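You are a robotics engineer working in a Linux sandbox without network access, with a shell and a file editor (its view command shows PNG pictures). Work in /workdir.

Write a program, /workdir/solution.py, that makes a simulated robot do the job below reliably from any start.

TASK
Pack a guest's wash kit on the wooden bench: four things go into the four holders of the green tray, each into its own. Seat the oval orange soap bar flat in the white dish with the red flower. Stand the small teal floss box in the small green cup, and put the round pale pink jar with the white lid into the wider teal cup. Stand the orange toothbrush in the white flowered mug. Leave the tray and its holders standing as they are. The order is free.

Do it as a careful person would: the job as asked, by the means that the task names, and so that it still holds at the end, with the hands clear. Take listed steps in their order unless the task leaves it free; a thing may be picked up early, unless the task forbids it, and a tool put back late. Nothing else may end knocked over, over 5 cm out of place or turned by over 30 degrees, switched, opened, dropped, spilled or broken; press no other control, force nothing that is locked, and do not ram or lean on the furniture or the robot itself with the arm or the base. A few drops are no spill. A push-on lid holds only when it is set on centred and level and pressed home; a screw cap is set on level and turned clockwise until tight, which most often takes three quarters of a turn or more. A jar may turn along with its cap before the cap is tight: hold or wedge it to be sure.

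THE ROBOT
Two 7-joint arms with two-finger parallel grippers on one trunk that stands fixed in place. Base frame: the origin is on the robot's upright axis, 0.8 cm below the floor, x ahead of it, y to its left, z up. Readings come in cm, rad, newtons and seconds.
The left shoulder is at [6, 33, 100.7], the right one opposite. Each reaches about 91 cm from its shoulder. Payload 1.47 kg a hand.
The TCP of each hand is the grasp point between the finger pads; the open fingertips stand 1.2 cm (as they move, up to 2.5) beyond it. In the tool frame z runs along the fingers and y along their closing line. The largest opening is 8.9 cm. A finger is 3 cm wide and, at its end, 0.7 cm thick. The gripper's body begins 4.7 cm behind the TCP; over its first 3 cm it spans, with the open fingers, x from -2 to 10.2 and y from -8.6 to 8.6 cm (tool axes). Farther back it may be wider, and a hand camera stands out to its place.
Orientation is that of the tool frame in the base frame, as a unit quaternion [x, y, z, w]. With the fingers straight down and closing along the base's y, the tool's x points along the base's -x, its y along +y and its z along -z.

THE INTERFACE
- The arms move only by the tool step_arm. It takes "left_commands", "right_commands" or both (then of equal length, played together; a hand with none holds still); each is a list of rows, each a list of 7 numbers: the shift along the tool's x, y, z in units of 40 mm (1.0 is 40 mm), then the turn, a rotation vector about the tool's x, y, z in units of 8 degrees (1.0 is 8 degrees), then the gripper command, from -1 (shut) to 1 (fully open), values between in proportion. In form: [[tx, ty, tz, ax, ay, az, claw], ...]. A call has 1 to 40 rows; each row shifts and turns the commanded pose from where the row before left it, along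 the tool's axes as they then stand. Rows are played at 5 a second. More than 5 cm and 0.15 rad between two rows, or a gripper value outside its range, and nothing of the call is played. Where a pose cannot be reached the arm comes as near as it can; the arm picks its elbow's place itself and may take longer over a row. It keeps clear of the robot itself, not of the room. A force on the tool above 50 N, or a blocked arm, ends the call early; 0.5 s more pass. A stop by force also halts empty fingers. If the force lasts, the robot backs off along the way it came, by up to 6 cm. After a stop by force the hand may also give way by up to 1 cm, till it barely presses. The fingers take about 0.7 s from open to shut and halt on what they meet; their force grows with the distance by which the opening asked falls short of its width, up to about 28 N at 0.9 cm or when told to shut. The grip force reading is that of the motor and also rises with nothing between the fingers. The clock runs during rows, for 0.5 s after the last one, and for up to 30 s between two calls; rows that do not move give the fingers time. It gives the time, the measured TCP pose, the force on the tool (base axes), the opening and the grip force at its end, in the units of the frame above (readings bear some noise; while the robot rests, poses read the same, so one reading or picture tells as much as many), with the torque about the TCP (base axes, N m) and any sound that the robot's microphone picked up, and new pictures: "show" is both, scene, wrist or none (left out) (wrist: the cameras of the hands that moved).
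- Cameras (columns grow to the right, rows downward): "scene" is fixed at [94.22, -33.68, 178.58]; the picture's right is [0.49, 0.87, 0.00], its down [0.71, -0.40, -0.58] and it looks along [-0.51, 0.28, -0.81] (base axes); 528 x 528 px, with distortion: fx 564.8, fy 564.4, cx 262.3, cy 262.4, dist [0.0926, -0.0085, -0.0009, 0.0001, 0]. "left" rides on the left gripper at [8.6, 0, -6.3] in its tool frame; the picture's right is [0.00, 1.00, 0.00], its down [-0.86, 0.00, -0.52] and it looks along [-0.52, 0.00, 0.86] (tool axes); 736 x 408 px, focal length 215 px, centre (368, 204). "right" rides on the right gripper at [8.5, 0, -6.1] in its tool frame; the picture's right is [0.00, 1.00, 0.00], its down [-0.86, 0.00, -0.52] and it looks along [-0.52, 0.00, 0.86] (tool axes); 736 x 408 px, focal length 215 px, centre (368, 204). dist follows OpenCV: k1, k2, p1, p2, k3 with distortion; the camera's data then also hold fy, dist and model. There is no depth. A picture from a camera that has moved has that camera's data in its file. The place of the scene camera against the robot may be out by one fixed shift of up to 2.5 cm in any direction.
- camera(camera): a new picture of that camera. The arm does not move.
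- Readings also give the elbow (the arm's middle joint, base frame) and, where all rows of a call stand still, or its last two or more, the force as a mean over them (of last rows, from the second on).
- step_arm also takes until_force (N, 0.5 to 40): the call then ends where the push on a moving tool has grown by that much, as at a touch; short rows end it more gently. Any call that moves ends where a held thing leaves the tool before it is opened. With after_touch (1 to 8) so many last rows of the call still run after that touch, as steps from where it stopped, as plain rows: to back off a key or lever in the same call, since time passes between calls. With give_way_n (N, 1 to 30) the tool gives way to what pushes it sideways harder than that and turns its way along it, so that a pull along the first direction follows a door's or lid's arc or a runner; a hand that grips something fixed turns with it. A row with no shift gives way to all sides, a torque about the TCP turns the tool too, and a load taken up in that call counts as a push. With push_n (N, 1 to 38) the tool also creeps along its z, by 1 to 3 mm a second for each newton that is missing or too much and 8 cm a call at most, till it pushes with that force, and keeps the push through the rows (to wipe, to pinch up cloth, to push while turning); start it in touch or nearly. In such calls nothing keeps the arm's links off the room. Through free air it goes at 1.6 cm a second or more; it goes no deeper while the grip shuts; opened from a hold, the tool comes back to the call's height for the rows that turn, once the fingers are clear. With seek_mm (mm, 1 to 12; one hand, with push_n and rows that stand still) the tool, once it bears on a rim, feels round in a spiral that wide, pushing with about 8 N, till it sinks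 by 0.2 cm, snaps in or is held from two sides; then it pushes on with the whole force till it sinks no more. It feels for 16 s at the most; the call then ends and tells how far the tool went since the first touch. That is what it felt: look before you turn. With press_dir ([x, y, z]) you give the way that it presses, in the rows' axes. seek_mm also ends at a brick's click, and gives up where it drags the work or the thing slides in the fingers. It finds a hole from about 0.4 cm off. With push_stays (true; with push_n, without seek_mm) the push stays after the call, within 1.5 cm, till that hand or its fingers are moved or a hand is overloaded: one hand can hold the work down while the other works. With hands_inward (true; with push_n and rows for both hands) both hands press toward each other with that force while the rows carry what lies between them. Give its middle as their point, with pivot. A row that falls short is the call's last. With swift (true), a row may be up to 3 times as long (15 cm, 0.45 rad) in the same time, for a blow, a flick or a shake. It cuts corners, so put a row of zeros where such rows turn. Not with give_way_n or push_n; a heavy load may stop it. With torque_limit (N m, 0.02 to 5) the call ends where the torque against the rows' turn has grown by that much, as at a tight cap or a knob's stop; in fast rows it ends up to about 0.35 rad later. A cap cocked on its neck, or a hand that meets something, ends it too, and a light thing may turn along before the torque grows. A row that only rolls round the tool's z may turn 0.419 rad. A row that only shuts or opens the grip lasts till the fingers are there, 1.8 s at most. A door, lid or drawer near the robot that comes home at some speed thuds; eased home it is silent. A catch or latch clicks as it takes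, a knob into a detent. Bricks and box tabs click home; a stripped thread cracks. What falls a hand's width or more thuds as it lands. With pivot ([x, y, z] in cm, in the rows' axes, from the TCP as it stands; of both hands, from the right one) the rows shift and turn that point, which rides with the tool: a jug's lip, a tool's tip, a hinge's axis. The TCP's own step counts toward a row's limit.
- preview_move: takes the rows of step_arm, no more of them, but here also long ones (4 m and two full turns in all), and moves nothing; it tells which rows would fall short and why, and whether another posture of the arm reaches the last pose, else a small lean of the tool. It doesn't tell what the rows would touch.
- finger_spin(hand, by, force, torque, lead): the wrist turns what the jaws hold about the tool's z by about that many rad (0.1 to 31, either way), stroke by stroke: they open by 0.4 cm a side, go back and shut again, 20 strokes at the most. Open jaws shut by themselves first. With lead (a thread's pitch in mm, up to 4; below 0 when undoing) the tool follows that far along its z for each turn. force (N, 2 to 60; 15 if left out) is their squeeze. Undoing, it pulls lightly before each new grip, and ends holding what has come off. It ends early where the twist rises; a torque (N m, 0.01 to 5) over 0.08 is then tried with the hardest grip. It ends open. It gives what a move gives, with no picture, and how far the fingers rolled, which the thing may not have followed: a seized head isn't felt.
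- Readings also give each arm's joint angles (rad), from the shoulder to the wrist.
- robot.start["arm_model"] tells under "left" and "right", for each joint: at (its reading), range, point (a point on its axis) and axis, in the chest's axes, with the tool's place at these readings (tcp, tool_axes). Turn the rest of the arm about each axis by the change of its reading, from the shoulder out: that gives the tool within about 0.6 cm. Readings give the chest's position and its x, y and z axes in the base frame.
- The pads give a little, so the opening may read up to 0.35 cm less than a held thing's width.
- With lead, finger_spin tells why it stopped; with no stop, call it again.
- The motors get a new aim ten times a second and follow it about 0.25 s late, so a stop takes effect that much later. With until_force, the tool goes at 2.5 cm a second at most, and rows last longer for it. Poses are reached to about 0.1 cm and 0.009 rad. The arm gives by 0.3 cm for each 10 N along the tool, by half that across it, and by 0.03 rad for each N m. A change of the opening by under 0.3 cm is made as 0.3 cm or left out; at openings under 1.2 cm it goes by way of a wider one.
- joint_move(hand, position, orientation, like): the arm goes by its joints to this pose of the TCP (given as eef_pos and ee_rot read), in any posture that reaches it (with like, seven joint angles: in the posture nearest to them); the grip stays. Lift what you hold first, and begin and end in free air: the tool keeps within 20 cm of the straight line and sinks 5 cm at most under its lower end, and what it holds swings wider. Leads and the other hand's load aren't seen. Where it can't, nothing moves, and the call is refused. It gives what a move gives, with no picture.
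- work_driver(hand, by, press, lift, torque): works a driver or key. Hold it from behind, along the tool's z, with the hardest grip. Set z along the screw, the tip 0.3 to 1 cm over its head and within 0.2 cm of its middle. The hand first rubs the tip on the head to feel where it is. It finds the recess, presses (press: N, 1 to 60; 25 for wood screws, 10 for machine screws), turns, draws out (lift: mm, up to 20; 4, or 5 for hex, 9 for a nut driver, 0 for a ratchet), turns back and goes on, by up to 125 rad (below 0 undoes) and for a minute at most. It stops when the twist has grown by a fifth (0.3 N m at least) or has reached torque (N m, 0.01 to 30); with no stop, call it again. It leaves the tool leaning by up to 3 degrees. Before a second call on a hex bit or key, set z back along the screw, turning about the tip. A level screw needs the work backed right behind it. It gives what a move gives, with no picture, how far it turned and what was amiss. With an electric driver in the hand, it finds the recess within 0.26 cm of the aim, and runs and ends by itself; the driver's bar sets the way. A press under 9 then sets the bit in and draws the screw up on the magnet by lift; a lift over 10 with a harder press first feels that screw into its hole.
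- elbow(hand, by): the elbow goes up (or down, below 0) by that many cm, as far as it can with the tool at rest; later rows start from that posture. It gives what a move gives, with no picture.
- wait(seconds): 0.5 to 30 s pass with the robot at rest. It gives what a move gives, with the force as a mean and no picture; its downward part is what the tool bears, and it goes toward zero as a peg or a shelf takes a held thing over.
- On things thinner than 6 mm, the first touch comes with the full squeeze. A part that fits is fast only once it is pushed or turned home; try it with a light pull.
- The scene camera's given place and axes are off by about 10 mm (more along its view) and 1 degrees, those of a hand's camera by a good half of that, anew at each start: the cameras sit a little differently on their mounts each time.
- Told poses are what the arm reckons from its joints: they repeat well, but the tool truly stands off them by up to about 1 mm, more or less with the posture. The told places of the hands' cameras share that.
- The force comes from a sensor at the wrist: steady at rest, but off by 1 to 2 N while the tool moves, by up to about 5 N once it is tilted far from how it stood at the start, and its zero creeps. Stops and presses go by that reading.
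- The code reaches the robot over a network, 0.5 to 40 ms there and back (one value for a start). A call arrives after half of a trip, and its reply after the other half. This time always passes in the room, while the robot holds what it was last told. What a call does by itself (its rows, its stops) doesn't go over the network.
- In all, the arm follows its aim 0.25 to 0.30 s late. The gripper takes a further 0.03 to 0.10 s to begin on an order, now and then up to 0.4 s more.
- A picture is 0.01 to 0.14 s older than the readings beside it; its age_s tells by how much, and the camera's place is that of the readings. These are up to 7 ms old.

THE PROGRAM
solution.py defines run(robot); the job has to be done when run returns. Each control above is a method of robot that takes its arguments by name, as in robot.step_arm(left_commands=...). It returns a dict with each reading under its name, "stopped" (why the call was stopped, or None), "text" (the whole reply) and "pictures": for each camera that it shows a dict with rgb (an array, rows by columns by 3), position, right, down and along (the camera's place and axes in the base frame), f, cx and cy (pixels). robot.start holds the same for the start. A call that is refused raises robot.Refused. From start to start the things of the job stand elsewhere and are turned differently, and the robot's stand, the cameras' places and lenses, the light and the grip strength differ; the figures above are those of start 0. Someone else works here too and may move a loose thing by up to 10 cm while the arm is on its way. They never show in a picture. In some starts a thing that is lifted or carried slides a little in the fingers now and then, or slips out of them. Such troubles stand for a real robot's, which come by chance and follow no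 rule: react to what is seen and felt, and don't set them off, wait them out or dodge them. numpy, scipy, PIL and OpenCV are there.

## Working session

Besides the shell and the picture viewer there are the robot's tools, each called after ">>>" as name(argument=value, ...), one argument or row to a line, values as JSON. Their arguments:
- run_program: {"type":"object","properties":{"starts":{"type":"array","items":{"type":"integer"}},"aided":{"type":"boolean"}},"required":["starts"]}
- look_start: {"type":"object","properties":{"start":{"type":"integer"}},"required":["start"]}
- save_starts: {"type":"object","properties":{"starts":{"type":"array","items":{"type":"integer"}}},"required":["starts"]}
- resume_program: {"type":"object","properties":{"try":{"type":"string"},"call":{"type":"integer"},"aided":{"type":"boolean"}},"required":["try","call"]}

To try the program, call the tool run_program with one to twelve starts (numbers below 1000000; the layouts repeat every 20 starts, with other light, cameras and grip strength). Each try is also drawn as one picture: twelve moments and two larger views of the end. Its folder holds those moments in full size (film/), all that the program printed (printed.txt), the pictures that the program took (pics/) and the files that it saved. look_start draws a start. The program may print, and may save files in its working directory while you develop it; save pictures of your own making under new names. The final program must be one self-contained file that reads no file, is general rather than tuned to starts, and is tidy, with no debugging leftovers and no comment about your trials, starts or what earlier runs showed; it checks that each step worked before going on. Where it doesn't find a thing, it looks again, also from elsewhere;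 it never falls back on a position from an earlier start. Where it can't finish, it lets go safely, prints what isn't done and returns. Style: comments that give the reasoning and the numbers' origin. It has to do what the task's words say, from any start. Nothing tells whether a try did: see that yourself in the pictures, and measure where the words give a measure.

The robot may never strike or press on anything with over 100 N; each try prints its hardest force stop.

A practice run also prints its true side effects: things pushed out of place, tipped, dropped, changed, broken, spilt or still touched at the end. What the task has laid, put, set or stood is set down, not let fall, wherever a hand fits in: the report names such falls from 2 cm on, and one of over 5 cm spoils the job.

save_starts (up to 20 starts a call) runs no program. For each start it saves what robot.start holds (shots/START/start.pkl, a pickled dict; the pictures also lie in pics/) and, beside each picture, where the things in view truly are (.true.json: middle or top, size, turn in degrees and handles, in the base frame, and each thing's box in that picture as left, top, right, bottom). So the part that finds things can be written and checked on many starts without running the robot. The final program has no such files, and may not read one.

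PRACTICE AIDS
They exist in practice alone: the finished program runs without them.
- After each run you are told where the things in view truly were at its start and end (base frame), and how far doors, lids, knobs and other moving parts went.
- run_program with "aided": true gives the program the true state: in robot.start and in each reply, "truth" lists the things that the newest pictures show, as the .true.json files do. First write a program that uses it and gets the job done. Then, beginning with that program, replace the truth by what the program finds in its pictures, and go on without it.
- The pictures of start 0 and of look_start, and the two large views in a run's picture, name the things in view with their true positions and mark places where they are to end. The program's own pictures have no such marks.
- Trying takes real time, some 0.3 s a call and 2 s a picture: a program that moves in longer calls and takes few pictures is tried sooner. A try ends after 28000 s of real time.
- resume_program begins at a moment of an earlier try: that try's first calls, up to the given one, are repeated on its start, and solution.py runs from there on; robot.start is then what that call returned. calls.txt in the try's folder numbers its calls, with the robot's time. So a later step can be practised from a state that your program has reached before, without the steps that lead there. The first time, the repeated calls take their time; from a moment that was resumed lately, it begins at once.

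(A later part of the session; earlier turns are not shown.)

```bash
cd /workdir && cat src/c_vision.py
```

```text
# ---------------------------------------------------------------- pictures

# Colours are told by log(R/G) and log(G/B), which shade leaves alone. These are
# the bench's in neutral light; each camera's cast is taken out against them.
WOOD = np.array([0.19, 0.28])


def ramp(values, none, full):
    return np.clip((values - none) / (full - none), 0, 1)


def filled_in(match):
    """The convex hulls of the patches that match a colour."""
    patches = cv2.medianBlur(np.uint8(match > 0.5), 5)
    for outline in cv2.findContours(patches, cv2.RETR_EXTERNAL, cv2.CHAIN_APPROX_SIMPLE)[0]:
        cv2.fillConvexPoly(patches, cv2.convexHull(outline), 1)
    return patches


# How well a pixel matches a colour, from 0 to 1. The ramps lie between the
# clusters of wood, orange (0.45, 0.65), green (-0.5, 0.5), teal (-0.7, 0.05),
# yellow (0.3, 1) and white or pink (0 to 0.3, 0.05). v is the log brightness.
COLOURS = {
    "orange": lambda a, b, v: ramp(a + b, 0.58, 0.85) * ramp(a - 0.33 * b, 0, 0.08) * ramp(b, 0.1, 0.25),
    "green": lambda a, b, v: ramp(a, 0.02, -0.25) * ramp(b, 0.12, 0.25),
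    "within green": lambda a, b, v: filled_in(COLOURS["green"](a, b, v)),
    "teal": lambda a, b, v: ramp(a, 0.05, -0.3) * ramp(b, 0.32, 0.22) * ramp(b, -0.22, -0.1),
    "pink": lambda a, b, v: ramp(a - b, 0.12, 0.35),
    "pale": lambda a, b, v: ramp(b, 0.25, 0.13) * ramp(a, -0.35, -0.18) * ramp(v, 3.4, 3.9),
    "wood": lambda a, b, v: (ramp(np.abs(a - 0.68 * b), 0.08, 0.04) * ramp(a + b, 0.26, 0.36)
                             * ramp(a + b, 0.8, 0.68) * ramp(v, 3.2, 3.5)),
}


def sample(image, pixels):
    """Bilinear values at an array of (column, row) pairs; 0 outside the image."""
    flat = pixels.reshape(-1, 2).astype(np.float32)
    table = np.resize(flat, (len(flat) // 1000 + 1, 1000, 2))
    values = cv2.remap(image, table, None, cv2.INTER_LINEAR)
    return values.reshape(-1, *image.shape[2:])[:len(flat)].reshape(*pixels.shape[:-1], *image.shape[2:])


class View:
    """A picture and its camera. mount (the camera's offset from its told pose)
    and cast are arrays shared with that camera's other views."""

    def __init__(self, picture, mount=np.zeros(6), cast=np.zeros(2), tool=None, opening=None):
        axes = np.column_stack([picture[key] for key in ("right", "down", "along")])
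        self.told = pose(picture["position"], Rotation.from_matrix(axes).as_matrix())
        self.mount, self.cast, self.tool = mount, cast, tool
        self.focal = picture["f"]
        self.centre = np.array([picture["cx"], picture["cy"]]) - 0.5
        self.radial = picture["dist"][0] if "dist" in picture else 0.0
        self.rgb = cv2.GaussianBlur(np.asarray(picture["rgb"], np.uint8), (0, 0), 0.7)
        self.maps = {}
        self.open = np.full(self.rgb.shape[:2], 255, np.uint8)     # 0 on the hand itself
        if tool is not None:
            for box, side in itertools.product(hand_boxes(opening)[:5], (1, -1)):
                self.paint(self.open, apply(tool, corners(*box) * (1, side, 1)), 0)
            self.open = cv2.erode(self.open, np.ones((5, 5)))

    @property
    def frame(self):
        return self.told @ twist(self.mount)

    def project(self, points):
        local = apply(inverse(self.frame), points)
        flat = local[..., :2] / np.maximum(local[..., 2:], 0.1)
        if self.radial:
            flat = flat * (1 + self.radial * (flat ** 2).sum(-1, keepdims=True))
        return np.clip(self.centre + self.focal * flat, -1e4, 1e4)

    def on_level(self, pixels, level):
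        frame = self.frame
        rays = np.column_stack([(pixels - self.centre) / self.focal, np.ones(len(pixels))]) @ frame[:3, :3].T
        return frame[:3, 3] + rays * (level - frame[2, 3]) / rays[:, 2:]

    def paint(self, image, points, value):
        cv2.fillConvexPoly(image, cv2.convexHull(np.int32(np.round(self.project(points)))), value)

    def shows(self, pixels):
        return sample(self.open, pixels) > 250

    def chroma(self):
        red, green, blue = cv2.split(np.log(self.rgb.astype(np.float32) + 4))
        return red - green, green - blue, np.maximum(red, green)

    def match(self, colour, pixels):
        key = (colour, *self.cast)
        if key not in self.maps:
            a, b, v = self.chroma()
            self.maps[key] = np.uint8(255 * COLOURS[colour](a - self.cast[0], b - self.cast[1], v))
        return sample(self.maps[key], pixels) / 255


def balance_colours(views):
    """Find a camera's cast from the commonest brownish colour, which is the bench's."""
    found = []
    for view in views:
        a, b, v = view.chroma()
        brown = (np.abs(a - WOOD[0]) < 0.15) & (np.abs(b - WOOD[1]) < 0.16) & (v > 4)
        found.append(np.column_stack([a[brown], b[brown]]))
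    views[0].cast[:] = np.median(np.vstack(found), axis=0) - WOOD


def grain_map(view, grid):
    """The wood grain as seen from straight above, and where there is wood."""
    pixels = view.project(grid)
    sharp = np.linalg.norm(grid - view.frame[:3, 3], axis=-1) < 50
    wood = np.uint8((view.match("wood", pixels) > 0.3) & view.shows(pixels) & sharp)
    wood = np.float32(cv2.erode(cv2.medianBlur(wood, 5), np.ones((5, 5))))
    grain = sample(view.chroma()[2], pixels)
    grain -= cv2.GaussianBlur(grain * wood, (0, 0), 4) / (cv2.GaussianBlur(wood, (0, 0), 4) + 1e-6)
    return cv2.GaussianBlur(np.clip(grain * wood, -0.08, 0.08), (0, 0), 1), wood


def grain_matches(first, second, search, half=24):
    """Yield cell, shift and weight matrix of each patch found in both grain maps.

    The weights follow the match's sharpness, which is low along the grain.
    """
    wide = half + search
    shared = cv2.blur(first[1] * second[1], (2 * half + 1,) * 2) > 0.7
    for row, column in wide + half * np.argwhere(shared[wide:-wide:half, wide:-wide:half]):
        scores = cv2.matchTemplate(second[0][row - wide:row + wide + 1, column - wide:column + wide + 1],
                                   first[0][row - half:row + half + 1, column - half:column + half + 1],
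                                   cv2.TM_CCOEFF_NORMED)
        i, j = np.unravel_index(scores.argmax(), scores.shape)
        if scores[i, j] < 0.55 or not (0 < i < 2 * search and 0 < j < 2 * search):
            continue
        s = scores[i - 1:i + 2, j - 1:j + 2]
        slope = np.array([s[2, 1] - s[0, 1], s[1, 2] - s[1, 0]]) / 2
        mixed = (s[0, 0] + s[2, 2] - s[0, 2] - s[2, 0]) / 4
        bend = -np.array([[s[2, 1] + s[0, 1] - 2 * s[1, 1], mixed], [mixed, s[1, 2] + s[1, 0] - 2 * s[1, 1]]])
        if np.linalg.eigvalsh(bend)[0] > 0.002:
            shift = np.array([i, j]) - search + np.linalg.solve(bend, slope)
            yield (row, column), shift, np.linalg.cholesky(bend / np.trace(bend))


def calibrate(views, middle):
    """Set one camera's mount so that its views of the grain agree; give the bench's height.

    middle is a rough point on the bench. The first round allows for 4 cm of error.
    """
    mount, level = views[0].mount, middle[2]
    for cell, search, noise in ((0.2, 20, 0.4), (0.125, 8, 0.1), (0.125, 4, 0.05)):
        grid = lattice(middle[0] + np.arange(-25, 35, cell), middle[1] + np.arange(-45, 45, cell), [level])[:, :, 0]
        maps = [(view, grain_map(view, grid)) for view in views]
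        pairs = []
        for (one, first), (other, second) in itertools.combinations(maps, 2):
            found = [(grid[at], grid[at] + (*shift * cell, 0), weight)
                     for at, shift, weight in grain_matches(first, second, search)]
            if found:
                here, there, weights = map(np.array, zip(*found))
                pairs.append((one, one.project(here), other, other.project(there), weights / noise))
        if sum(len(pair[1]) for pair in pairs) < 30:
            raise Setback("too little of the bench is in view to calibrate a camera")

        def misfit(values):
            mount[:] = values[:6]
            gaps = [np.einsum("ni,nij->nj", (one.on_level(a, values[6]) - other.on_level(b, values[6]))[:, :2], w)
                    for one, a, other, b, w in pairs]
            # The stated spread of the mounts, 0.7 cm and 0.7 degrees, is a weak prior.
            return np.concatenate([np.vstack(gaps).ravel(), values[:3] / 0.7, values[3:6] / 0.012])

        best = least_squares(misfit, [*mount, level], loss="soft_l1" if search > 10 else "cauchy",
                             x_scale=[1, 1, 1, 0.03, 0.03, 0.03, 1])
        mount[:], level = best.x[:6], best.x[6]
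    if np.median(np.abs(best.fun)) * noise > 0.1:
        raise Setback("a camera's views of the bench do not agree")
    return level


# ---------------------------------------------------------------- finding things

# The freedoms of a fit: columns of (shift, rotation vector) in the base frame.
ANY_WAY = np.eye(6)
ON_A_TOP = ANY_WAY[:, [0, 1, 5]]
SHIFTING = ANY_WAY[:, [0, 1]]
UPRIGHT = ANY_WAY[:, [0, 1, 2, 5]]


def hidden(points, eye, walls):
    """Which points a wall of the tray or of a cup hides from the eye."""
    result = np.zeros(len(points), bool)
    for holder, place in walls.items():
        local, top = apply(inverse(place), points), apply(inverse(place), eye)
        share = np.clip((holder.rim - local[:, 2]) / np.maximum(top[2] - local[:, 2], 1e-6), 0, 1)
        ray = local + np.linspace(0, 1, 8)[:, None, None] * share[:, None] * (top - local)
        inside = holder.surrounds(ray)
        result |= inside.any(0) & ~inside.all(0)
    return result


def outline_steps(part, place, view, walls, window):
    """Look across a part's outline, as the view would show it, for its colour's edge.

    Gives, for each visible point of the outline, the strides to that edge, how
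    clear the edge is (0 to 1), and how a twist of the part moves the point.
    A stride is a pixel, but no less than 0.1 cm, for the shapes are no truer than that.
    """
    points, colour = part
    frame, offsets = view.frame, np.arange(-window - 3, window + 4)
    world = apply(place, points)
    flat = view.project(world)
    order = cv2.convexHull(np.float32(flat), returnPoints=False).ravel()
    order = np.append(order, order[0])
    sides = np.diff(flat[order], axis=0)
    run = np.append(0, np.cumsum(np.linalg.norm(sides, axis=1)))
    at = np.interp((np.arange(64) + 0.5) / 64 * run[-1], run, np.arange(len(run)))
    side = np.minimum(at.astype(int), len(sides) - 1)
    edge = world[order[side]] + (at - side)[:, None] * (world[order[side + 1]] - world[order[side]])
    normal = unit(sides[side, ::-1] * (1, -1))
    local = apply(inverse(frame), edge)
    depth = np.maximum(local[:, 2:], 1)
    stride = np.maximum(0.1 * view.focal / depth, 1)
    line = view.project(edge)[:, None] + offsets[:, None] * (stride * normal)[:, None]
    seen = view.shows(line)
    keep = seen[:, window:window + 7].all(1) & ~hidden(edge, frame[:3, 3], walls)

    # A step is the colour of three pixels inside less that of three outside.
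    steps = ndimage.correlate1d(view.match(colour, line), np.array([1, 1, 1, 0, -1, -1, -1]) / 3)
    steps = (steps * ndimage.minimum_filter1d(seen, 7))[:, 3:-3].clip(0)
    ways = offsets[3:-3]
    best = (steps * (1 - 0.4 * np.abs(ways) / window)).argmax(1)
    clarity = steps[np.arange(len(best)), best]
    # Where a blurred colour gives out depends on what lies behind. The sharpest change near it does not.
    colours = np.float32(sample(view.rgb, line))
    change = np.linalg.norm(colours[:, 4:-2] - colours[:, 2:-4], axis=2)
    change = change * np.sqrt(steps) * (np.abs(ways - ways[best, None]) <= 3)
    peak = (change - 0.7 * change.max(1, keepdims=True)).clip(0)
    gap = peak @ ways / (peak.sum(1) + 1e-9)

    pull = np.hstack([normal, -(normal * local[:, :2]).sum(1, keepdims=True) / depth])
    pull = view.focal / depth / stride * pull @ frame[:3, :3].T
    return np.column_stack([gap, clarity, pull, np.cross(edge - place[:3, 3], pull)])[keep]


def agreement(shape, place, views, walls, least=24):
    """The share of the visible outline that lies on an edge of the right colour.

    So many points at least, shared evenly among the parts, count as visible.
    """
    confirmed, count = 0, 0
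    for part in shape.parts:
        steps = np.vstack([outline_steps(part, place, view, walls, 4) for view in views])
        confirmed += ramp(steps[:, 1], 0.1, 0.4) @ ramp(np.abs(steps[:, 0]), 3.5, 1.5)
        count += max(len(steps), least / len(shape.parts))
    return confirmed / count


def fit(shape, place, views, walls, freedoms, windows=(12, 12, 8, 8, 5, 5, 3, 3)):
    """Move a shape within its freedoms till its outline matches the views."""
    for window in windows:
        steps = np.vstack([outline_steps(part, place, view, walls, window) for view in views for part in shape.parts])
        gap, trust, pull = steps[:, 0], ramp(steps[:, 1], 0.1, 0.7), steps[:, 2:] @ freedoms
        change = np.zeros(freedoms.shape[1])
        for _ in range(4):      # reweighting discounts edges that belong to something else
            weighted = pull.T * trust / (1 + ((gap - pull @ change) / (0.3 * window)) ** 2)
            change = np.linalg.solve(weighted @ pull + 30 * np.eye(len(change)), weighted @ gap)
        motion = twist(freedoms @ change)
        place = pose(place[:3, 3] + motion[:3, 3], motion[:3, :3] @ place[:3, :3])
    return place


def fits_better(shape, new, old, views):
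    """Whether the views clearly favour a new pose over the old one."""
    return agreement(shape, new, views, {}) > max(agreement(shape, old, views, {}) + 0.12, 0.5)


def colour_map(views, colour, grid):
    """The mean match of a colour at points in space, over the views that show them."""
    total, count = 0, 0
    for view in views:
        pixels = view.project(grid)
        seen = view.shows(pixels)
        total, count = total + view.match(colour, pixels) * seen, count + seen
    return np.float32(total / np.maximum(count, 1.5))


def likely_places(shape, views, middle, level, span, count=3, cell=0.4):
    """Rough (score, pose) pairs: where the shape's footprint has its colours and a band round it has not."""
    size = int(np.linalg.norm(shape.points, axis=1).max() / cell) + 8
    found = []
    for rest in shape.rests:
        grid = lattice(middle[0] + np.arange(-span[0], span[0], cell), middle[1] + np.arange(-span[1], span[1], cell),
                       [shape.resting(rest, 0, 0, level)[2, 3]])[:, :, 0]
        maps = {colour: colour_map(views, colour, grid) for colour in {colour for _, colour in shape.parts}}
        turns = [turn("z", yaw) @ rest for yaw in (range(0, 360, 5) if shape is BRUSH else range(-90, 90, 15))]
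        scores = np.ones((len(turns), *grid.shape[:2]), np.float32)
        for score, axes in zip(scores, turns):
            for points, colour in shape.parts:
                foot = np.zeros((2 * size + 1,) * 2, np.float32)
                cells = np.int32(np.round(apply(axes, points)[:, 1::-1] / cell)) + size
                cv2.fillConvexPoly(foot, cv2.convexHull(cells), 1)
                band = cv2.dilate(foot, np.ones((11, 11))) - cv2.dilate(foot, np.ones((3, 3)))
                score *= cv2.filter2D(maps[colour], -1, foot / foot.sum() - band / band.sum()).clip(0.03)
        best = scores.max(0)
        for _ in range(count):
            i, j = np.unravel_index(best.argmax(), best.shape)
            found.append((best[i, j], shape.resting(turns[scores[:, i, j].argmax()], *grid[i, j, :2], level)))
            best[np.linalg.norm(grid - grid[i, j], axis=-1) < 4] = 0
    return sorted(found, key=lambda pair: -pair[0])


def propped_brushes(views, middle, level):
    """Rough poses of the brush at any slant, from pairs of points in space that look orange in most views."""
    ways = np.arange(-20, 20, 0.4)
    space = corners(middle[0] + ways, middle[1] + ways, level + np.arange(0.5, 15, 0.6))
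    space = space[colour_map(views, "orange", space) > 0.55]
    space = space[np.unique(np.round(space / 0.7), axis=0, return_index=True)[1]][:2000]
    # Its orange pieces have their middles at x = -6.6 and 3.8.
    handles, necks = space[np.argwhere(np.abs(distance_matrix(space, space) - 10.4) < 0.3).T]
    if not len(handles):
        return []
    along = unit(necks - handles)
    middles, scores = handles + 6.6 * along, 1
    for points, colour in BRUSH.parts:
        lines = middles[:, None] + along[:, None] * np.linspace(points[:, 0].min(), points[:, 0].max(), 10)[:, None]
        scores = scores * np.mean([streak(view, lines, colour) for view in views], axis=0).clip(0.05)
    likeliest = lying_along(middles[scores.argmax()], along[scores.argmax()])
    return [likeliest @ turn("x", roll) for roll in (0, 90, 180, 270)]


def top_shows(shape, place, views):
    """How well the views agree that a jar, or a fallen floss box, has its top at the end that place says."""
    if shape is JAR:        # pink at the foot and not at the lid, on whatever of them faces up
        ends = np.vstack([ring(2.1, 2.1, -1.8), ring(2.1, 2.1, 1.8)])
        points = apply(place, ends)
        upper = points[:, 2] > points[:, 2].max() - 0.5
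        return np.abs(colour_map(views, "pink", points) - (ends[:, 2] > 0))[upper].mean()
    # The seam of its lid crosses the long edges about 1.3 cm from the middle, as a thin line.
    edges = apply(place, lattice((-2.0, 2.0), (-0.8, 0.8), np.arange(0.85, 1.8, 0.05)))
    colours = np.log(4 + np.float32([sample(view.rgb, view.project(edges)) for view in views]))
    steps = np.linalg.norm(colours[..., 4:, :] - colours[..., :-4, :], axis=-1)
    return np.minimum(steps[..., 4:], steps[..., :-4]).max(-1).mean()


def find_rim(cup, views, middle, span):
    """The place of a cup near middle (on the bench), and how clearly its rim shows.

    Lit from above, a rim is a thin bright ring, also where green stands on green.
    """
    brightness = [view.chroma()[2] for view in views]
    for cell, width in ((0.2, 0.4), (0.04, 0.3)):
        ways = np.arange(-span, span + cell / 2, cell)
        centres = middle + corners(ways, ways, [0])
        total, count = 0, 0
        for view, image in zip(views, brightness):
            inner, rim, outer = (view.project(centres[:, None] + cup.outline(cup.rim, grow, 32))
                                 for grow in (-width, 0, width))
            seen = view.shows(inner) & view.shows(outer)
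            ridge = sum(np.tanh(4 * (sample(image, rim) - sample(image, beside))) for beside in (inner, outer)) / 2
            if cell > 0.1:      # colour picks the cup, but would pull the fine search toward its body
                ridge *= view.match(cup.colour, rim)
            total, count = total + (ridge * seen).sum(1), count + seen.sum(1)
        scores = total / np.maximum(count, 16 * len(views))
        middle, span = centres[scores.argmax()], 0.28
    return pose(middle), scores.max()


def streak(view, points, colour):
    """How well rows of points follow a line of that colour which is under 2 cm wide."""
    aside = unit(np.cross(points[..., -1:, :] - points[..., :1, :], points - view.frame[:3, 3]))
    on, left, right = (view.match(colour, view.project(points + way * aside)) for way in (0, 1, -1))
    return ((on - np.minimum(left, right)) * view.shows(view.project(points))).mean(-1)


def find_seated(shape, views, sites):
    """How well the views confirm that the shape stands on its holder's floor, and its pose there."""
    holder = HOLDER_OF[shape]
    if shape is BRUSH:
        # It spans the mug from floor to rim, which makes it lean by about 25 degrees. Only neck
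        # and head are well lit, and from one of the views the head may hide the neck.
        places = [sites[MUG] @ turn("z", yaw) @ pose((-2.2, 0, MUG.floor)) @ turn("y", lean - 90) @ pose((9.45, 0, 0))
                  for yaw in range(0, 360, 3) for lean in range(21, 29)]
        necks, heads = (np.array([apply(place, corners(np.linspace(*span, 10), [0], [0])) for place in places])
                        for span in ((2.2, 5.5), (7, 9)))
        scores = np.sort([streak(view, necks, "orange") for view in views], axis=0)[-2:].mean(0)
        scores *= colour_map(views, "pale", heads).mean(1)
        return scores.max(), places[scores.argmax()]
    guesses = [sites[holder] @ shape.resting(turn("z", yaw), 0, 0, holder.floor) for yaw in range(0, 180, 30)]
    fits = [fit(shape, guess, views, sites, UPRIGHT) for guess in guesses]
    score, place = best_of([(agreement(shape, place, views, sites), place) for place in fits])
    # Any nearer than 0.8 cm to the dish's rim, the soap would ride up its slope.
    inside = holder.surrounds(apply(inverse(sites[holder]) @ place, shape.points), -0.8 if holder is DISH else 0.8)
    return score * (inside.all() and -1.5 < place[2, 3] - guesses[0][2, 3] < 1.0), place


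def find_tray(views):
    """The tray's place on the bench, at whatever height within the arms' reach, or None."""
    guesses = [likely_places(TRAY_BLOT, views, (60, 0), level, (50, 70), 1, 1.0)[0] for level in range(70, 104, 3)]
    place = fit(TRAY_BLOT, best_of(guesses)[1], views, {}, UPRIGHT, (25, 25, 20, 20, 15, 15))
    # The hands will trust this height, so two cameras must confirm it. Uncalibrated, they
    # disagree by some cm. A tray that is a quarter turn out would still score over a half.
    witnesses = 0
    for view in views:
        seen = fit(TRAY_BLOT, place, [view], {}, UPRIGHT)
        witnesses += distance(seen, place) < 5 and agreement(TRAY_SHAPE, seen, [view], {}) > 0.7
    return raised(place, -TRAY.rim / 2) if witnesses >= 2 else None


def find_clutter(views, tray, known):
    """Points that fill whatever else stands on the bench, and points of bare bench.

    A point counts as filled if hardly any view sees the bench or the tray through it.
    known holds the point clouds of things that are accounted for; their pixels say nothing.
    """
    grid = lattice(np.arange(-30, 45), np.arange(-80, 80), np.arange(0.5, 14))
    space = apply(tray, grid)
    ground = space[:, :, 0] - UP * 0.5
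    bare = colour_map(views, "wood", ground) > 0.6
    boards = cv2.morphologyEx(np.uint8(bare), cv2.MORPH_OPEN, np.ones((5, 5)))
    _, patches, sizes, _ = cv2.connectedComponentsWithStats(boards)
    boards *= sizes[patches, cv2.CC_STAT_AREA] > 400       # smaller patches are glints on the floor
    cv2.fillConvexPoly(boards, cv2.convexHull(cv2.findNonZero(boards)), 1)
    front = grid[boards > 0, 0, 0].min()
    inland = (cv2.erode(boards, np.ones((5, 5))) > 0) & ~TRAY.surrounds(grid[:, :, 0], 1.5)

    def filled(points):
        clear, count = 0, 0
        for view in views:
            usable, on_tray = view.open.copy(), np.zeros_like(view.open)
            for cloud in known:
                view.paint(usable, cloud, 0)
            view.paint(on_tray, apply(tray, np.vstack([TRAY.outline(0), TRAY.outline(TRAY.rim)])), 1)
            pixels, eye = view.project(points), view.frame[:3, 3]
            beyond = eye + (points - eye) * (tray[2, 3] - eye[2]) / (points[:, 2:] - eye[2])
            seen = ((sample(cv2.erode(usable, np.ones((7, 7))), pixels) > 250) & ~hidden(points, eye, {TRAY: tray})
                    & (apply(inverse(tray), beyond)[:, 0] > front + 1))
            clear, count = clear + seen * np.maximum(view.match("wood", pixels), sample(on_tray, pixels)), count + seen
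        return (count >= 3) & (clear < np.minimum(0.25 * count, 1.5))

    # What stands on a bench leans out little beyond its foot; a jug's handle by 4.5 cm.
    foot = np.zeros(inland.shape, bool)
    foot[inland] = filled(space[inland, 0])
    near = ndimage.distance_transform_edt(~foot)[..., None] <= np.minimum(grid[..., 2] / 2, 4.5)
    solid = near & inland[..., None]
    solid[solid] = filled(space[solid])
    return space[ndimage.binary_propagation(solid & (grid[..., 2] < 1), np.ones((3, 3, 3)), solid)], ground[bare]
```

```bash
cd /workdir && cat src/b_shapes.py; cat dev/stands.py; cd dev; python stands.py | tail -40
```

```text
# ---------------------------------------------------------------- the hand

FULL_OPENING = 8.9
CAMERA = np.array([8.6, 0.0, -6.3])      # in the tool frame, near enough for aiming


def fingertip_reach(opening):
    """How far the fingertips stand beyond the TCP: 1.2 when open, 2.5 at most.

    The fingers swing on 5.5 cm links, which hang straight at an opening of 1.8.
    """
    return np.sqrt(5.5 ** 2 - ((opening - 1.8) / 2) ** 2) - 3.0


def hand_boxes(opening):
    """The hand's +y half as boxes (x, y and z spans) in the tool frame.

    The figures are the robot's stated ones, filled in from rectified pictures.
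    """
    half, tip = opening / 2, fingertip_reach(opening)
    return np.array([
        [(-1.5, 1.5), (half, half + 0.75), (tip - 4, tip)],               # finger
        [(-1.0, 1.0), (half, half + 1.35), (tip - 4, tip - 0.9)],         # its rib
        [(-1.6, 1.6), (half - 0.3, half + 2.2), (tip - 5.2, tip - 4)],    # knuckle
        [(-1.6, 1.6), (half - 3.0, half + 4.2), (-8, tip - 5.2)],         # links
        [(-2.3, 2.3), (-5.3, 5.3), (-8, -4.7)],                           # palm
        [(-5.5, 3.8), (-6.0, 6.0), (-16, -8)],                            # motor
        [(6.5, 10.3), (-1.4, 1.4), (-9, -4.7)],                           # camera
        [(3.0, 9.0), (-0.7, 0.7), (-13, -7)],                             # its stalk
        [(-4.0, 4.0), (-4.0, 4.0), (-29, -16)],                           # wrist
    ])


# ---------------------------------------------------------------- the wash kit
# Sizes are those of the things themselves. Heights count from the bench.

class Holder:
    """An open vessel: the half axes of its rim, and the heights of rim and floor."""

    def __init__(self, name, colour, half_axes, rim, floor):
        self.name, self.colour, self.half_axes = name, colour, half_axes
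        self.rim, self.floor = rim, floor

    def outline(self, height, grow=0.0, count=48):
        a, b = self.half_axes
        return ring(a + grow, b + grow, height, 24 if self is TRAY else 2, count)

    def surrounds(self, local, grow=0.0):
        """Whether points in the holder's frame lie within its rim, seen from above."""
        scaled = local[..., :2] / (np.array(self.half_axes) + grow)
        return np.linalg.norm(scaled, np.inf if self is TRAY else 2, axis=-1) < 1

    def wall(self):
        """Points on its wall, closer round it than a finger is thick."""
        count = int(8 * sum(self.half_axes))
        return np.vstack([self.outline(height, 0, count) for height in np.arange(self.rim, 1, -1.5)])


TRAY = Holder("green tray", "green", (9.9, 12.9), 6.0, 0.4)
DISH = Holder("flowered dish", "pale", (7.0, 4.6), 2.7, 1.0)
GREEN_CUP = Holder("green cup", "green", (3.05, 3.05), 6.45, 0.9)
TEAL_CUP = Holder("teal cup", "teal", (3.45, 3.45), 7.45, 0.9)
MUG = Holder("flowered mug", "pale", (3.3, 3.3), 10.95, 1.0)
BARE_SPOT = Holder("bench", "wood", (0, 0), 0.0, 0.0)       # where a thing is set down to be gripped anew
CUPS = (GREEN_CUP, TEAL_CUP, MUG)


class Shape:
    """Convex parts, each a point cloud with a colour, about the shape's middle."""

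    def __init__(self, name, parts, rests=(np.eye(4),)):
        self.name, self.parts = name, parts
        self.rests = rests                # the ways it can lie on a level top
        self.points = np.vstack([points for points, _ in parts])
        self.box = np.column_stack([self.points.min(0), self.points.max(0)])
        self.filling = corners(*[np.linspace(low, high, int(high - low) + 2) for low, high in self.box])

    def resting(self, axes, x, y, level):
        """The pose with these axes whose lowest point is at level."""
        return pose((x, y, level - (self.points @ axes[2, :3]).min()), axes[:3, :3])


def stacked(power, *layers):
    return np.vstack([ring(a, b, z, power) for a, b, z in layers])


def rounded_box(half_sizes, radius):
    ball = unit(corners(*[(-1, -0.4, 0, 0.4, 1)] * 3))
    inner = corners(*[(radius - half, half - radius) for half in half_sizes])
    return np.vstack([corner + radius * ball[(ball * corner >= 0).all(1)] for corner in inner])


def rod(*stations):
    """A piece of the toothbrush's stem, from (x, radius) pairs."""
    return np.vstack([ring(r, r, x, count=12)[:, [2, 0, 1]] for x, r in stations])


SOAP = Shape("soap bar",
             [(stacked(2.6, (2.35, 1.25, -1.5), (3.2, 1.98, -0.2), (3.2, 1.98, 0.2), (2.35, 1.25, 1.5)), "orange")],
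             [np.eye(4), turn("x", 90)])
FLOSS = Shape("floss box", [(rounded_box((2.1, 0.9, 2.4), 0.6), "teal")],
              [np.eye(4), turn("x", 90), turn("y", 90)])
JAR = Shape("jar", [(stacked(2, (2.3, 2.3, -2.05), (2.5, 2.5, -1.7), (2.6, 2.6, 0.65), (2.6, 2.6, 2.05)), "pale")],
            [np.eye(4), turn("y", 90), turn("y", 180)])
HEAD = np.vstack([corners((6.4, 9.4), (-0.58, 0.58), (-0.3, 0.1)), corners((6.6, 9.1), (-0.45, 0.45), [1.05])])
# x runs from the butt to the head. The stem's white middle is left out.
BRUSH = Shape("toothbrush",
              [(rod((-9.45, 0.35), (-8.5, 0.5), (-3.8, 0.58)), "orange"),
               (rod((1.25, 0.48), (6.4, 0.3)), "orange"),
               (HEAD, "pale")])
STEM = Shape("stem", BRUSH.parts[:2])       # looks the same however the brush is rolled
TRAY_SHAPE = Shape("tray", [(np.vstack([TRAY.outline(-3, -0.3), TRAY.outline(3)]), "green")])
TRAY_BLOT = Shape("tray with all that is in it", [(TRAY_SHAPE.points, "within green")])
DISH_SHAPE = Shape("dish", [(stacked(2, (5.0, 3.0, -1.1), (7.05, 4.6, 1.1)), "pale")])

HOLDER_OF = {JAR: TEAL_CUP, SOAP: DISH, FLOSS: GREEN_CUP, BRUSH: MUG}
import glob,json,pickle,sys,numpy as np,collections
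R=collections.defaultdict(lambda:collections.defaultdict(list))
for d in glob.glob('/workdir/shots/*'):
    st=int(d.split('/')[-1]); T={}
    for f in glob.glob(d+'/pics/*.true.json'):
        j=json.load(open(f)); j=j if isinstance(j,list) else [x for v in j.values() if isinstance(v,list) for x in v]
        for t in j:
            if isinstance(t,dict) and 'centre' in t: T[t['name']]=t
    t=T.get('mixing cup') or T.get('peg tray')
    R[st%20][(round(t['centre'][0]/2)*2,round(t['centre'][1]/2)*2,round((t['yaw']+90)/3)*3) if t else None].append(st)
for k in sorted(R):
    if len(R[k])>1 or len(sys.argv)>1: print(k,'; '.join(f'{p}: {len(v)}x {sorted(v)[:4] if len(v)<5 else ""}' for p,v in R[k].items()))
print(sum(len(v) for r in R.values() for v in r.values()))
6 (68, 6, -3): 9x ; (44, 52, 42): 8x 
14 (56, 12, 3): 8x ; (66, 12, 3): 4x [1014, 2074, 3014, 5014]
160
```

```bash
cd /workdir/dev && python stands.py all; sed -i 's/sorted(v)\[:4\] if len(v)<5 else ""/sorted(v)[:12] if k==6 else ""/' stands.py; python stands.py; ls ../runs/022_start406 ../runs/022_start406/*|head -50; cat ../runs/022_start406/calls.txt | cut -c1-200
```

```text
0 (64, 2, -6): 7x 
1 (62, 12, 0): 7x 
2 (74, 12, 3): 12x 
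3 (66, 8, 0): 7x 
4 (62, 4, -3): 7x 
5 (62, 8, -3): 7x 
6 (68, 6, -3): 9x ; (44, 52, 42): 8x 
7 (64, 16, 6): 7x 
8 (60, 8, 0): 7x 
9 (60, 12, 3): 7x 
10 (44, 8, 0): 7x 
11 (66, 14, 0): 7x 
12 (64, 16, 6): 7x 
13 (58, 14, 6): 7x 
14 (56, 12, 3): 8x ; (66, 12, 3): 4x [1014, 2074, 3014, 5014]
15 (68, 6, -3): 7x 
16 (62, 8, 0): 7x 
17 (66, 4, -6): 7x 
18 (62, 10, 0): 7x 
19 (66, 12, 0): 7x 
160
6 (68, 6, -3): 9x [6, 1006, 2006, 2066, 2086, 2166, 6006, 7006, 41026]; (44, 52, 42): 8x [406, 2026, 2046, 2106, 2126, 2146, 3006, 5006]
14 (56, 12, 3): 8x ; (66, 12, 3): 4x 
160
../runs/022_start406/calls.txt
../runs/022_start406/film.png
../runs/022_start406/printed.txt
../runs/022_start406/solution.py

../runs/022_start406:
calls.txt
film
film.png
pics
printed.txt
solution.py

../runs/022_start406/film:
00_0s.png
01_0s.png
02_0s.png
03_0s.png
04_0s.png
05_5s.png
06_5s.png
07_6s.png
08_6s.png
09_6s.png
10_7s.png
11_7s.png

../runs/022_start406/pics:
000_left.json
000_left.png
000_right.json
000_right.png
000_scene.json
000_scene.png
001_scene.json
001_scene.png
002_left.json
002_left.png
003_right.json
003_right.png
005_scene.json
005_scene.png
006_left.json
006_left.png
007_right.json
007_right.png
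009_scene.json
009_scene.png
010_left.json
010_left.png
1 0.0 s camera
2 0.1 s camera
3 0.1 s camera
4 4.7 s step_arm
5 4.7 s camera
6 4.8 s camera
7 4.8 s camera
8 5.8 s step_arm
9 5.8 s camera
10 5.9 s camera
11 5.9 s camera
12 6.9 s step_arm
```

>>> look_start(
  start=406,
)

```text
time_s: 0.0
left_eef_pos: [35.87, 47.29, 120.59]
left_ee_rot: [0.0, 1.0, 0.001, 0.0]
left_contact_force: [0.0, 0.0, 0.0]
left_wrist_torque: [0.0, 0.0, 0.0]
left_gripper_width: 8.88
left_finger_force: 0.1
left_joint angles: [-1.248, -0.475, 0.518, 1.712, 0.236, 1.84, 2.428]
left_elbow: [5.51, 23.31, 128.81]
right_eef_pos: [34.42, -40.36, 123.72]
right_ee_rot: [0.0, 1.0, -0.003, -0.001]
right_contact_force: [0.0, 0.0, 0.0]
right_wrist_torque: [0.0, 0.0, 0.0]
right_gripper_width: 8.88
right_finger_force: 0.1
right_joint angles: [1.213, -0.775, -0.641, 1.613, -0.522, 2.133, -2.716]
right_elbow: [2.79, -50.48, 124.62]
chest position: [0.02, -0.01, 100.7]
chest axes: [[1.0, -0.0003, 0.0], [0.0003, 1.0, 0.0], [0.0, 0.0, 1.0]]
pictures: runs/029_start406/pics/000_scene.png, runs/029_start406/pics/000_right.png, runs/029_start406/pics/000_left.png
```

View /workdir/runs/029_start406/pics/000_scene.png

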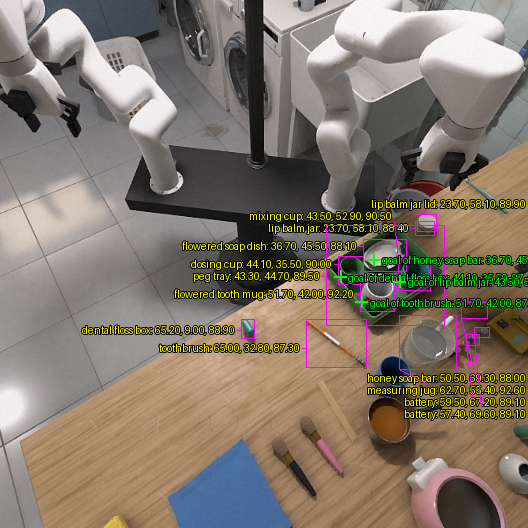

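View /workdir/runs/029_start406/pics/000_left.png

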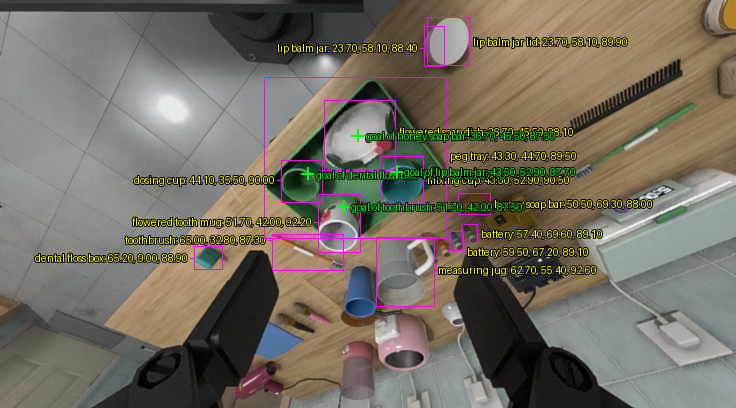

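View /workdir/runs/022_start406/film.png

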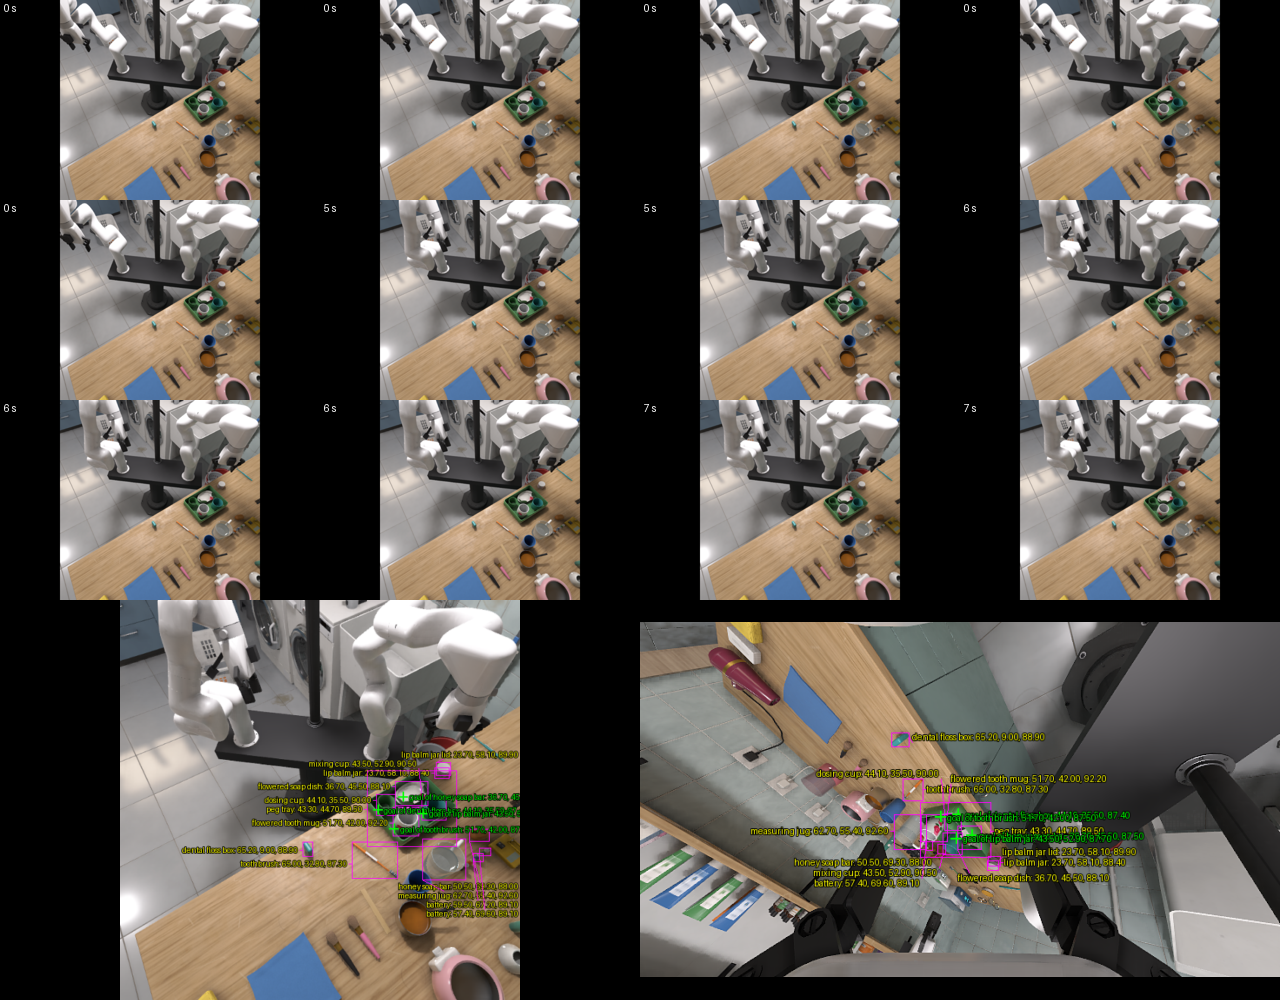

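>>> save_starts(
  starts=[80000,80001,80002,80003,80004,80005,80006,80007,80008,80009,80010,80011,80012,80013,80014,80015,80016,80017,80018,80019],
)

```text
shots/80000: start.pkl, pics/000_scene.true.json, pics/000_right.true.json, pics/000_left.true.json
shots/80001: start.pkl, pics/000_scene.true.json, pics/000_right.true.json, pics/000_left.true.json
shots/80002: start.pkl, pics/000_scene.true.json, pics/000_right.true.json, pics/000_left.true.json
shots/80003: start.pkl, pics/000_scene.true.json, pics/000_right.true.json, pics/000_left.true.json
shots/80004: start.pkl, pics/000_scene.true.json, pics/000_right.true.json, pics/000_left.true.json
shots/80005: start.pkl, pics/000_scene.true.json, pics/000_right.true.json, pics/000_left.true.json
shots/80006: start.pkl, pics/000_scene.true.json, pics/000_right.true.json, pics/000_left.true.json
shots/80007: start.pkl, pics/000_scene.true.json, pics/000_right.true.json, pics/000_left.true.json
shots/80008: start.pkl, pics/000_scene.true.json, pics/000_right.true.json, pics/000_left.true.json
shots/80009: start.pkl, pics/000_scene.true.json, pics/000_right.true.json, pics/000_left.true.json
shots/80010: start.pkl, pics/000_scene.true.json, pics/000_right.true.json, pics/000_left.true.json
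shots/80011: start.pkl, pics/000_scene.true.json, pics/000_right.true.json, pics/000_left.true.json
shots/80012: start.pkl, pics/000_scene.true.json, pics/000_right.true.json, pics/000_left.true.json
shots/80013: start.pkl, pics/000_scene.true.json, pics/000_right.true.json, pics/000_left.true.json
shots/80014: start.pkl, pics/000_scene.true.json, pics/000_right.true.json, pics/000_left.true.json
shots/80015: start.pkl, pics/000_scene.true.json, pics/000_right.true.json, pics/000_left.true.json
shots/80016: start.pkl, pics/000_scene.true.json, pics/000_right.true.json, pics/000_left.true.json
shots/80017: start.pkl, pics/000_scene.true.json, pics/000_right.true.json, pics/000_left.true.json
shots/80018: start.pkl, pics/000_scene.true.json, pics/000_right.true.json, pics/000_left.true.json
shots/80019: start.pkl, pics/000_scene.true.json, pics/000_right.true.json, pics/000_left.true.json
```

>>> save_starts(
  starts=[81000,81001,81002,81003,81004,81005,81006,81007,81008,81009,81010,81011,81012,81013,81014,81015,81016,81017,81018,81019],
)

```text
shots/81000: start.pkl, pics/000_scene.true.json, pics/000_right.true.json, pics/000_left.true.json
shots/81001: start.pkl, pics/000_scene.true.json, pics/000_right.true.json, pics/000_left.true.json
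shots/81002: start.pkl, pics/000_scene.true.json, pics/000_right.true.json, pics/000_left.true.json
shots/81003: start.pkl, pics/000_scene.true.json, pics/000_right.true.json, pics/000_left.true.json
shots/81004: start.pkl, pics/000_scene.true.json, pics/000_right.true.json, pics/000_left.true.json
shots/81005: start.pkl, pics/000_scene.true.json, pics/000_right.true.json, pics/000_left.true.json
shots/81006: start.pkl, pics/000_scene.true.json, pics/000_right.true.json, pics/000_left.true.json
shots/81007: start.pkl, pics/000_scene.true.json, pics/000_right.true.json, pics/000_left.true.json
shots/81008: start.pkl, pics/000_scene.true.json, pics/000_right.true.json, pics/000_left.true.json
shots/81009: start.pkl, pics/000_scene.true.json, pics/000_right.true.json, pics/000_left.true.json
shots/81010: start.pkl, pics/000_scene.true.json, pics/000_right.true.json, pics/000_left.true.json
shots/81011: start.pkl, pics/000_scene.true.json, pics/000_right.true.json, pics/000_left.true.json
shots/81012: start.pkl, pics/000_scene.true.json, pics/000_right.true.json, pics/000_left.true.json
shots/81013: start.pkl, pics/000_scene.true.json, pics/000_right.true.json, pics/000_left.true.json
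shots/81014: start.pkl, pics/000_scene.true.json, pics/000_right.true.json, pics/000_left.true.json
shots/81015: start.pkl, pics/000_scene.true.json, pics/000_right.true.json, pics/000_left.true.json
shots/81016: start.pkl, pics/000_scene.true.json, pics/000_right.true.json, pics/000_left.true.json
shots/81017: start.pkl, pics/000_scene.true.json, pics/000_right.true.json, pics/000_left.true.json
shots/81018: start.pkl, pics/000_scene.true.json, pics/000_right.true.json, pics/000_left.true.json
shots/81019: start.pkl, pics/000_scene.true.json, pics/000_right.true.json, pics/000_left.true.json
```

```bash
cd /workdir; grep -l "tray has been moved" runs/*/printed.txt; cat dev/mc.py dev/build.py dev/ed.py dev/t4.py; df -h . | tail -1
```

```text
from plan_ev import *
CL=pickle.load(open('/workdir/dev/clutters.pkl','rb'))
def scene(i):
    P=layout(i); c,b=CL[i%len(CL)]; tr=P.sites[TRAY]; P.clutter=apply(tr,c); P.bare=apply(tr,b); return P
def desc(p):
    if p is None: return 'NONE'
    a=p.arm; o=f'{"F" if p.ending.holder is BARE_SPOT else ""}{a.side[0]} {p.cost:.1f} w{p.grip.width:.1f}'
    for t in (p.pick.way[1],p.ending.way[1]):
        s=a.station(t); o+=f' ({s[5]-heading(t[:3,3]-a.shoulder):.0f},{np.degrees(np.arcsin(t[2,0])):.0f},{a.stretch(t):.0f})'
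    return o
if __name__=='__main__':
  mode=sys.argv[1]; rng=np.random.default_rng(0); res={}
  for i in range(20):
    P=scene(i); o=f'{i}'; t=time.time(); tr=P.sites[TRAY]
    for sh,h in HOLDER_OF.items():
        X0=P.places[sh]
        if mode=='plain': o+=' | '+desc(next(P.plans(sh,X0,3),None)); continue
        if mode=='fall' and sh not in (FLOSS,JAR): continue
        tree=cKDTree(np.vstack([P.fixed_points(sh),P.clutter])[:,:2])
        for k in range(int(sys.argv[2])):
            for _ in range(200):
                a=rng.uniform(0,6.28); d=rng.uniform(4,10)
                R=turn('z',rng.uniform(-25,25))@X0 if mode=='move' else turn('z',rng.uniform(0,360))@sh.rests[1]
                X=sh.resting(R,*(X0[:2,3]+d*np.array([np.cos(a),np.sin(a)])),P.level); q=apply(inverse(tr),X[:3,3])
                if tree.query(apply(X,sh.filling)[:,:2])[0].min()>1 and q[0]>-11 and not TRAY.surrounds(q): break
            p=next(P.plans(sh,X,3),None); kind='none' if p is None else ('fetch' if p.ending.holder is BARE_SPOT else 'direct')+('+' if p.cost>14 else '')
            res[sh.name,kind]=res.get((sh.name,kind),0)+1
            if p is None or p.cost>14: print(i,sh.name,X[:2,3].round(),'tray',q[:2].round(),'yaw',round(heading(X[:3,0 if mode=='move' else 2])),desc(p))
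    if mode=='plain': print(o,f'{time.time()-t:.0f}s')
  print(sorted(res.items()))
import sys,glob
parts=sorted(glob.glob('/workdir/src/?_*.py'))
s=''.join(open(p).read() for p in parts)
for a in sys.argv[1:]: s+=open(f'/workdir/dev/{a}.py').read() if a.isidentifier() else a+'\n'
open('/workdir/solution.py','w').write(s); print(len(s.splitlines()),'lines')
def edit(p,*pairs):
    p='/workdir/src/'+p; s=open(p).read()
    for q in pairs:
        if len(q)==3:
            i=s.index(q[0]); j=s.index(q[1],i) if q[1] else len(s); s=s[:i]+q[2]+s[j:]
        else:
            assert s.count(q[0])==1,(s.count(q[0]),q[0]); s=s.replace(*q)
    open(p,'w').write(s)
from rv import *
def starts():
    for d in sorted(glob.glob('/workdir/shots/*')):
        s=pickle.load(open(d+'/start.pkl','rb')); t=[x for f in glob.glob(d+'/pics/*.true.json') for x in (lambda j:j if isinstance(j,list) else j.get('things',[]))(json.load(open(f))) if x['name'] in('peg tray',) ]
        yield d.split('/')[-1],s,t[0] if t else None
    for d in sorted(glob.glob('/workdir/runs/*/log.pkl')):
        run,st=d.split('/')[-2].split('_start')
        if int(run) not in (9,12,13,15,16): continue
        s,L=pickle.load(open(d,'rb'))[:2]; d=d[:-8]; s['pictures']={c:dict(json.load(open(f'{d}/pics/000_{c}.json')),rgb=cv2.imread(f'{d}/pics/000_{c}.png')[...,::-1]) for c in ('scene','left','right')}
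        yield f'{run}/{st}',s,[t for l in L for t in l[2].get('truth') or [] if t['name']=='peg tray'][0]
def sviews(s): return [View(s['pictures']['scene'])]+[View(s['pictures'][c],tool=tool(s,c),opening=8.9) for c in ('left','right')]
if __name__=='__main__':
  E=[]; t0=time.time()
  for tag,s,t in starts():
    X=find_tray(sviews(s))
    if X is None: print(tag,'None'); continue
    if t is None:
        if not 84<X[2,3]<88.5 or abs(heading(X[:3,0]))>12: print(tag,'no truth',X[:3,3],heading(X[:3,0]))
        continue
    e=[*(X[:3,3]+UP*3-t['centre']),(heading(X[:3,0])-t['yaw'])%180-90]; E.append(e)
    if np.abs(e[:3]).max()>2.5 or abs(e[3])>5: print(tag,np.array(e))
  print(len(E),np.std(E,0),np.abs(E).max(0),time.time()-t0)
/dev/vda        252G  5.9G   76G   8% /
```

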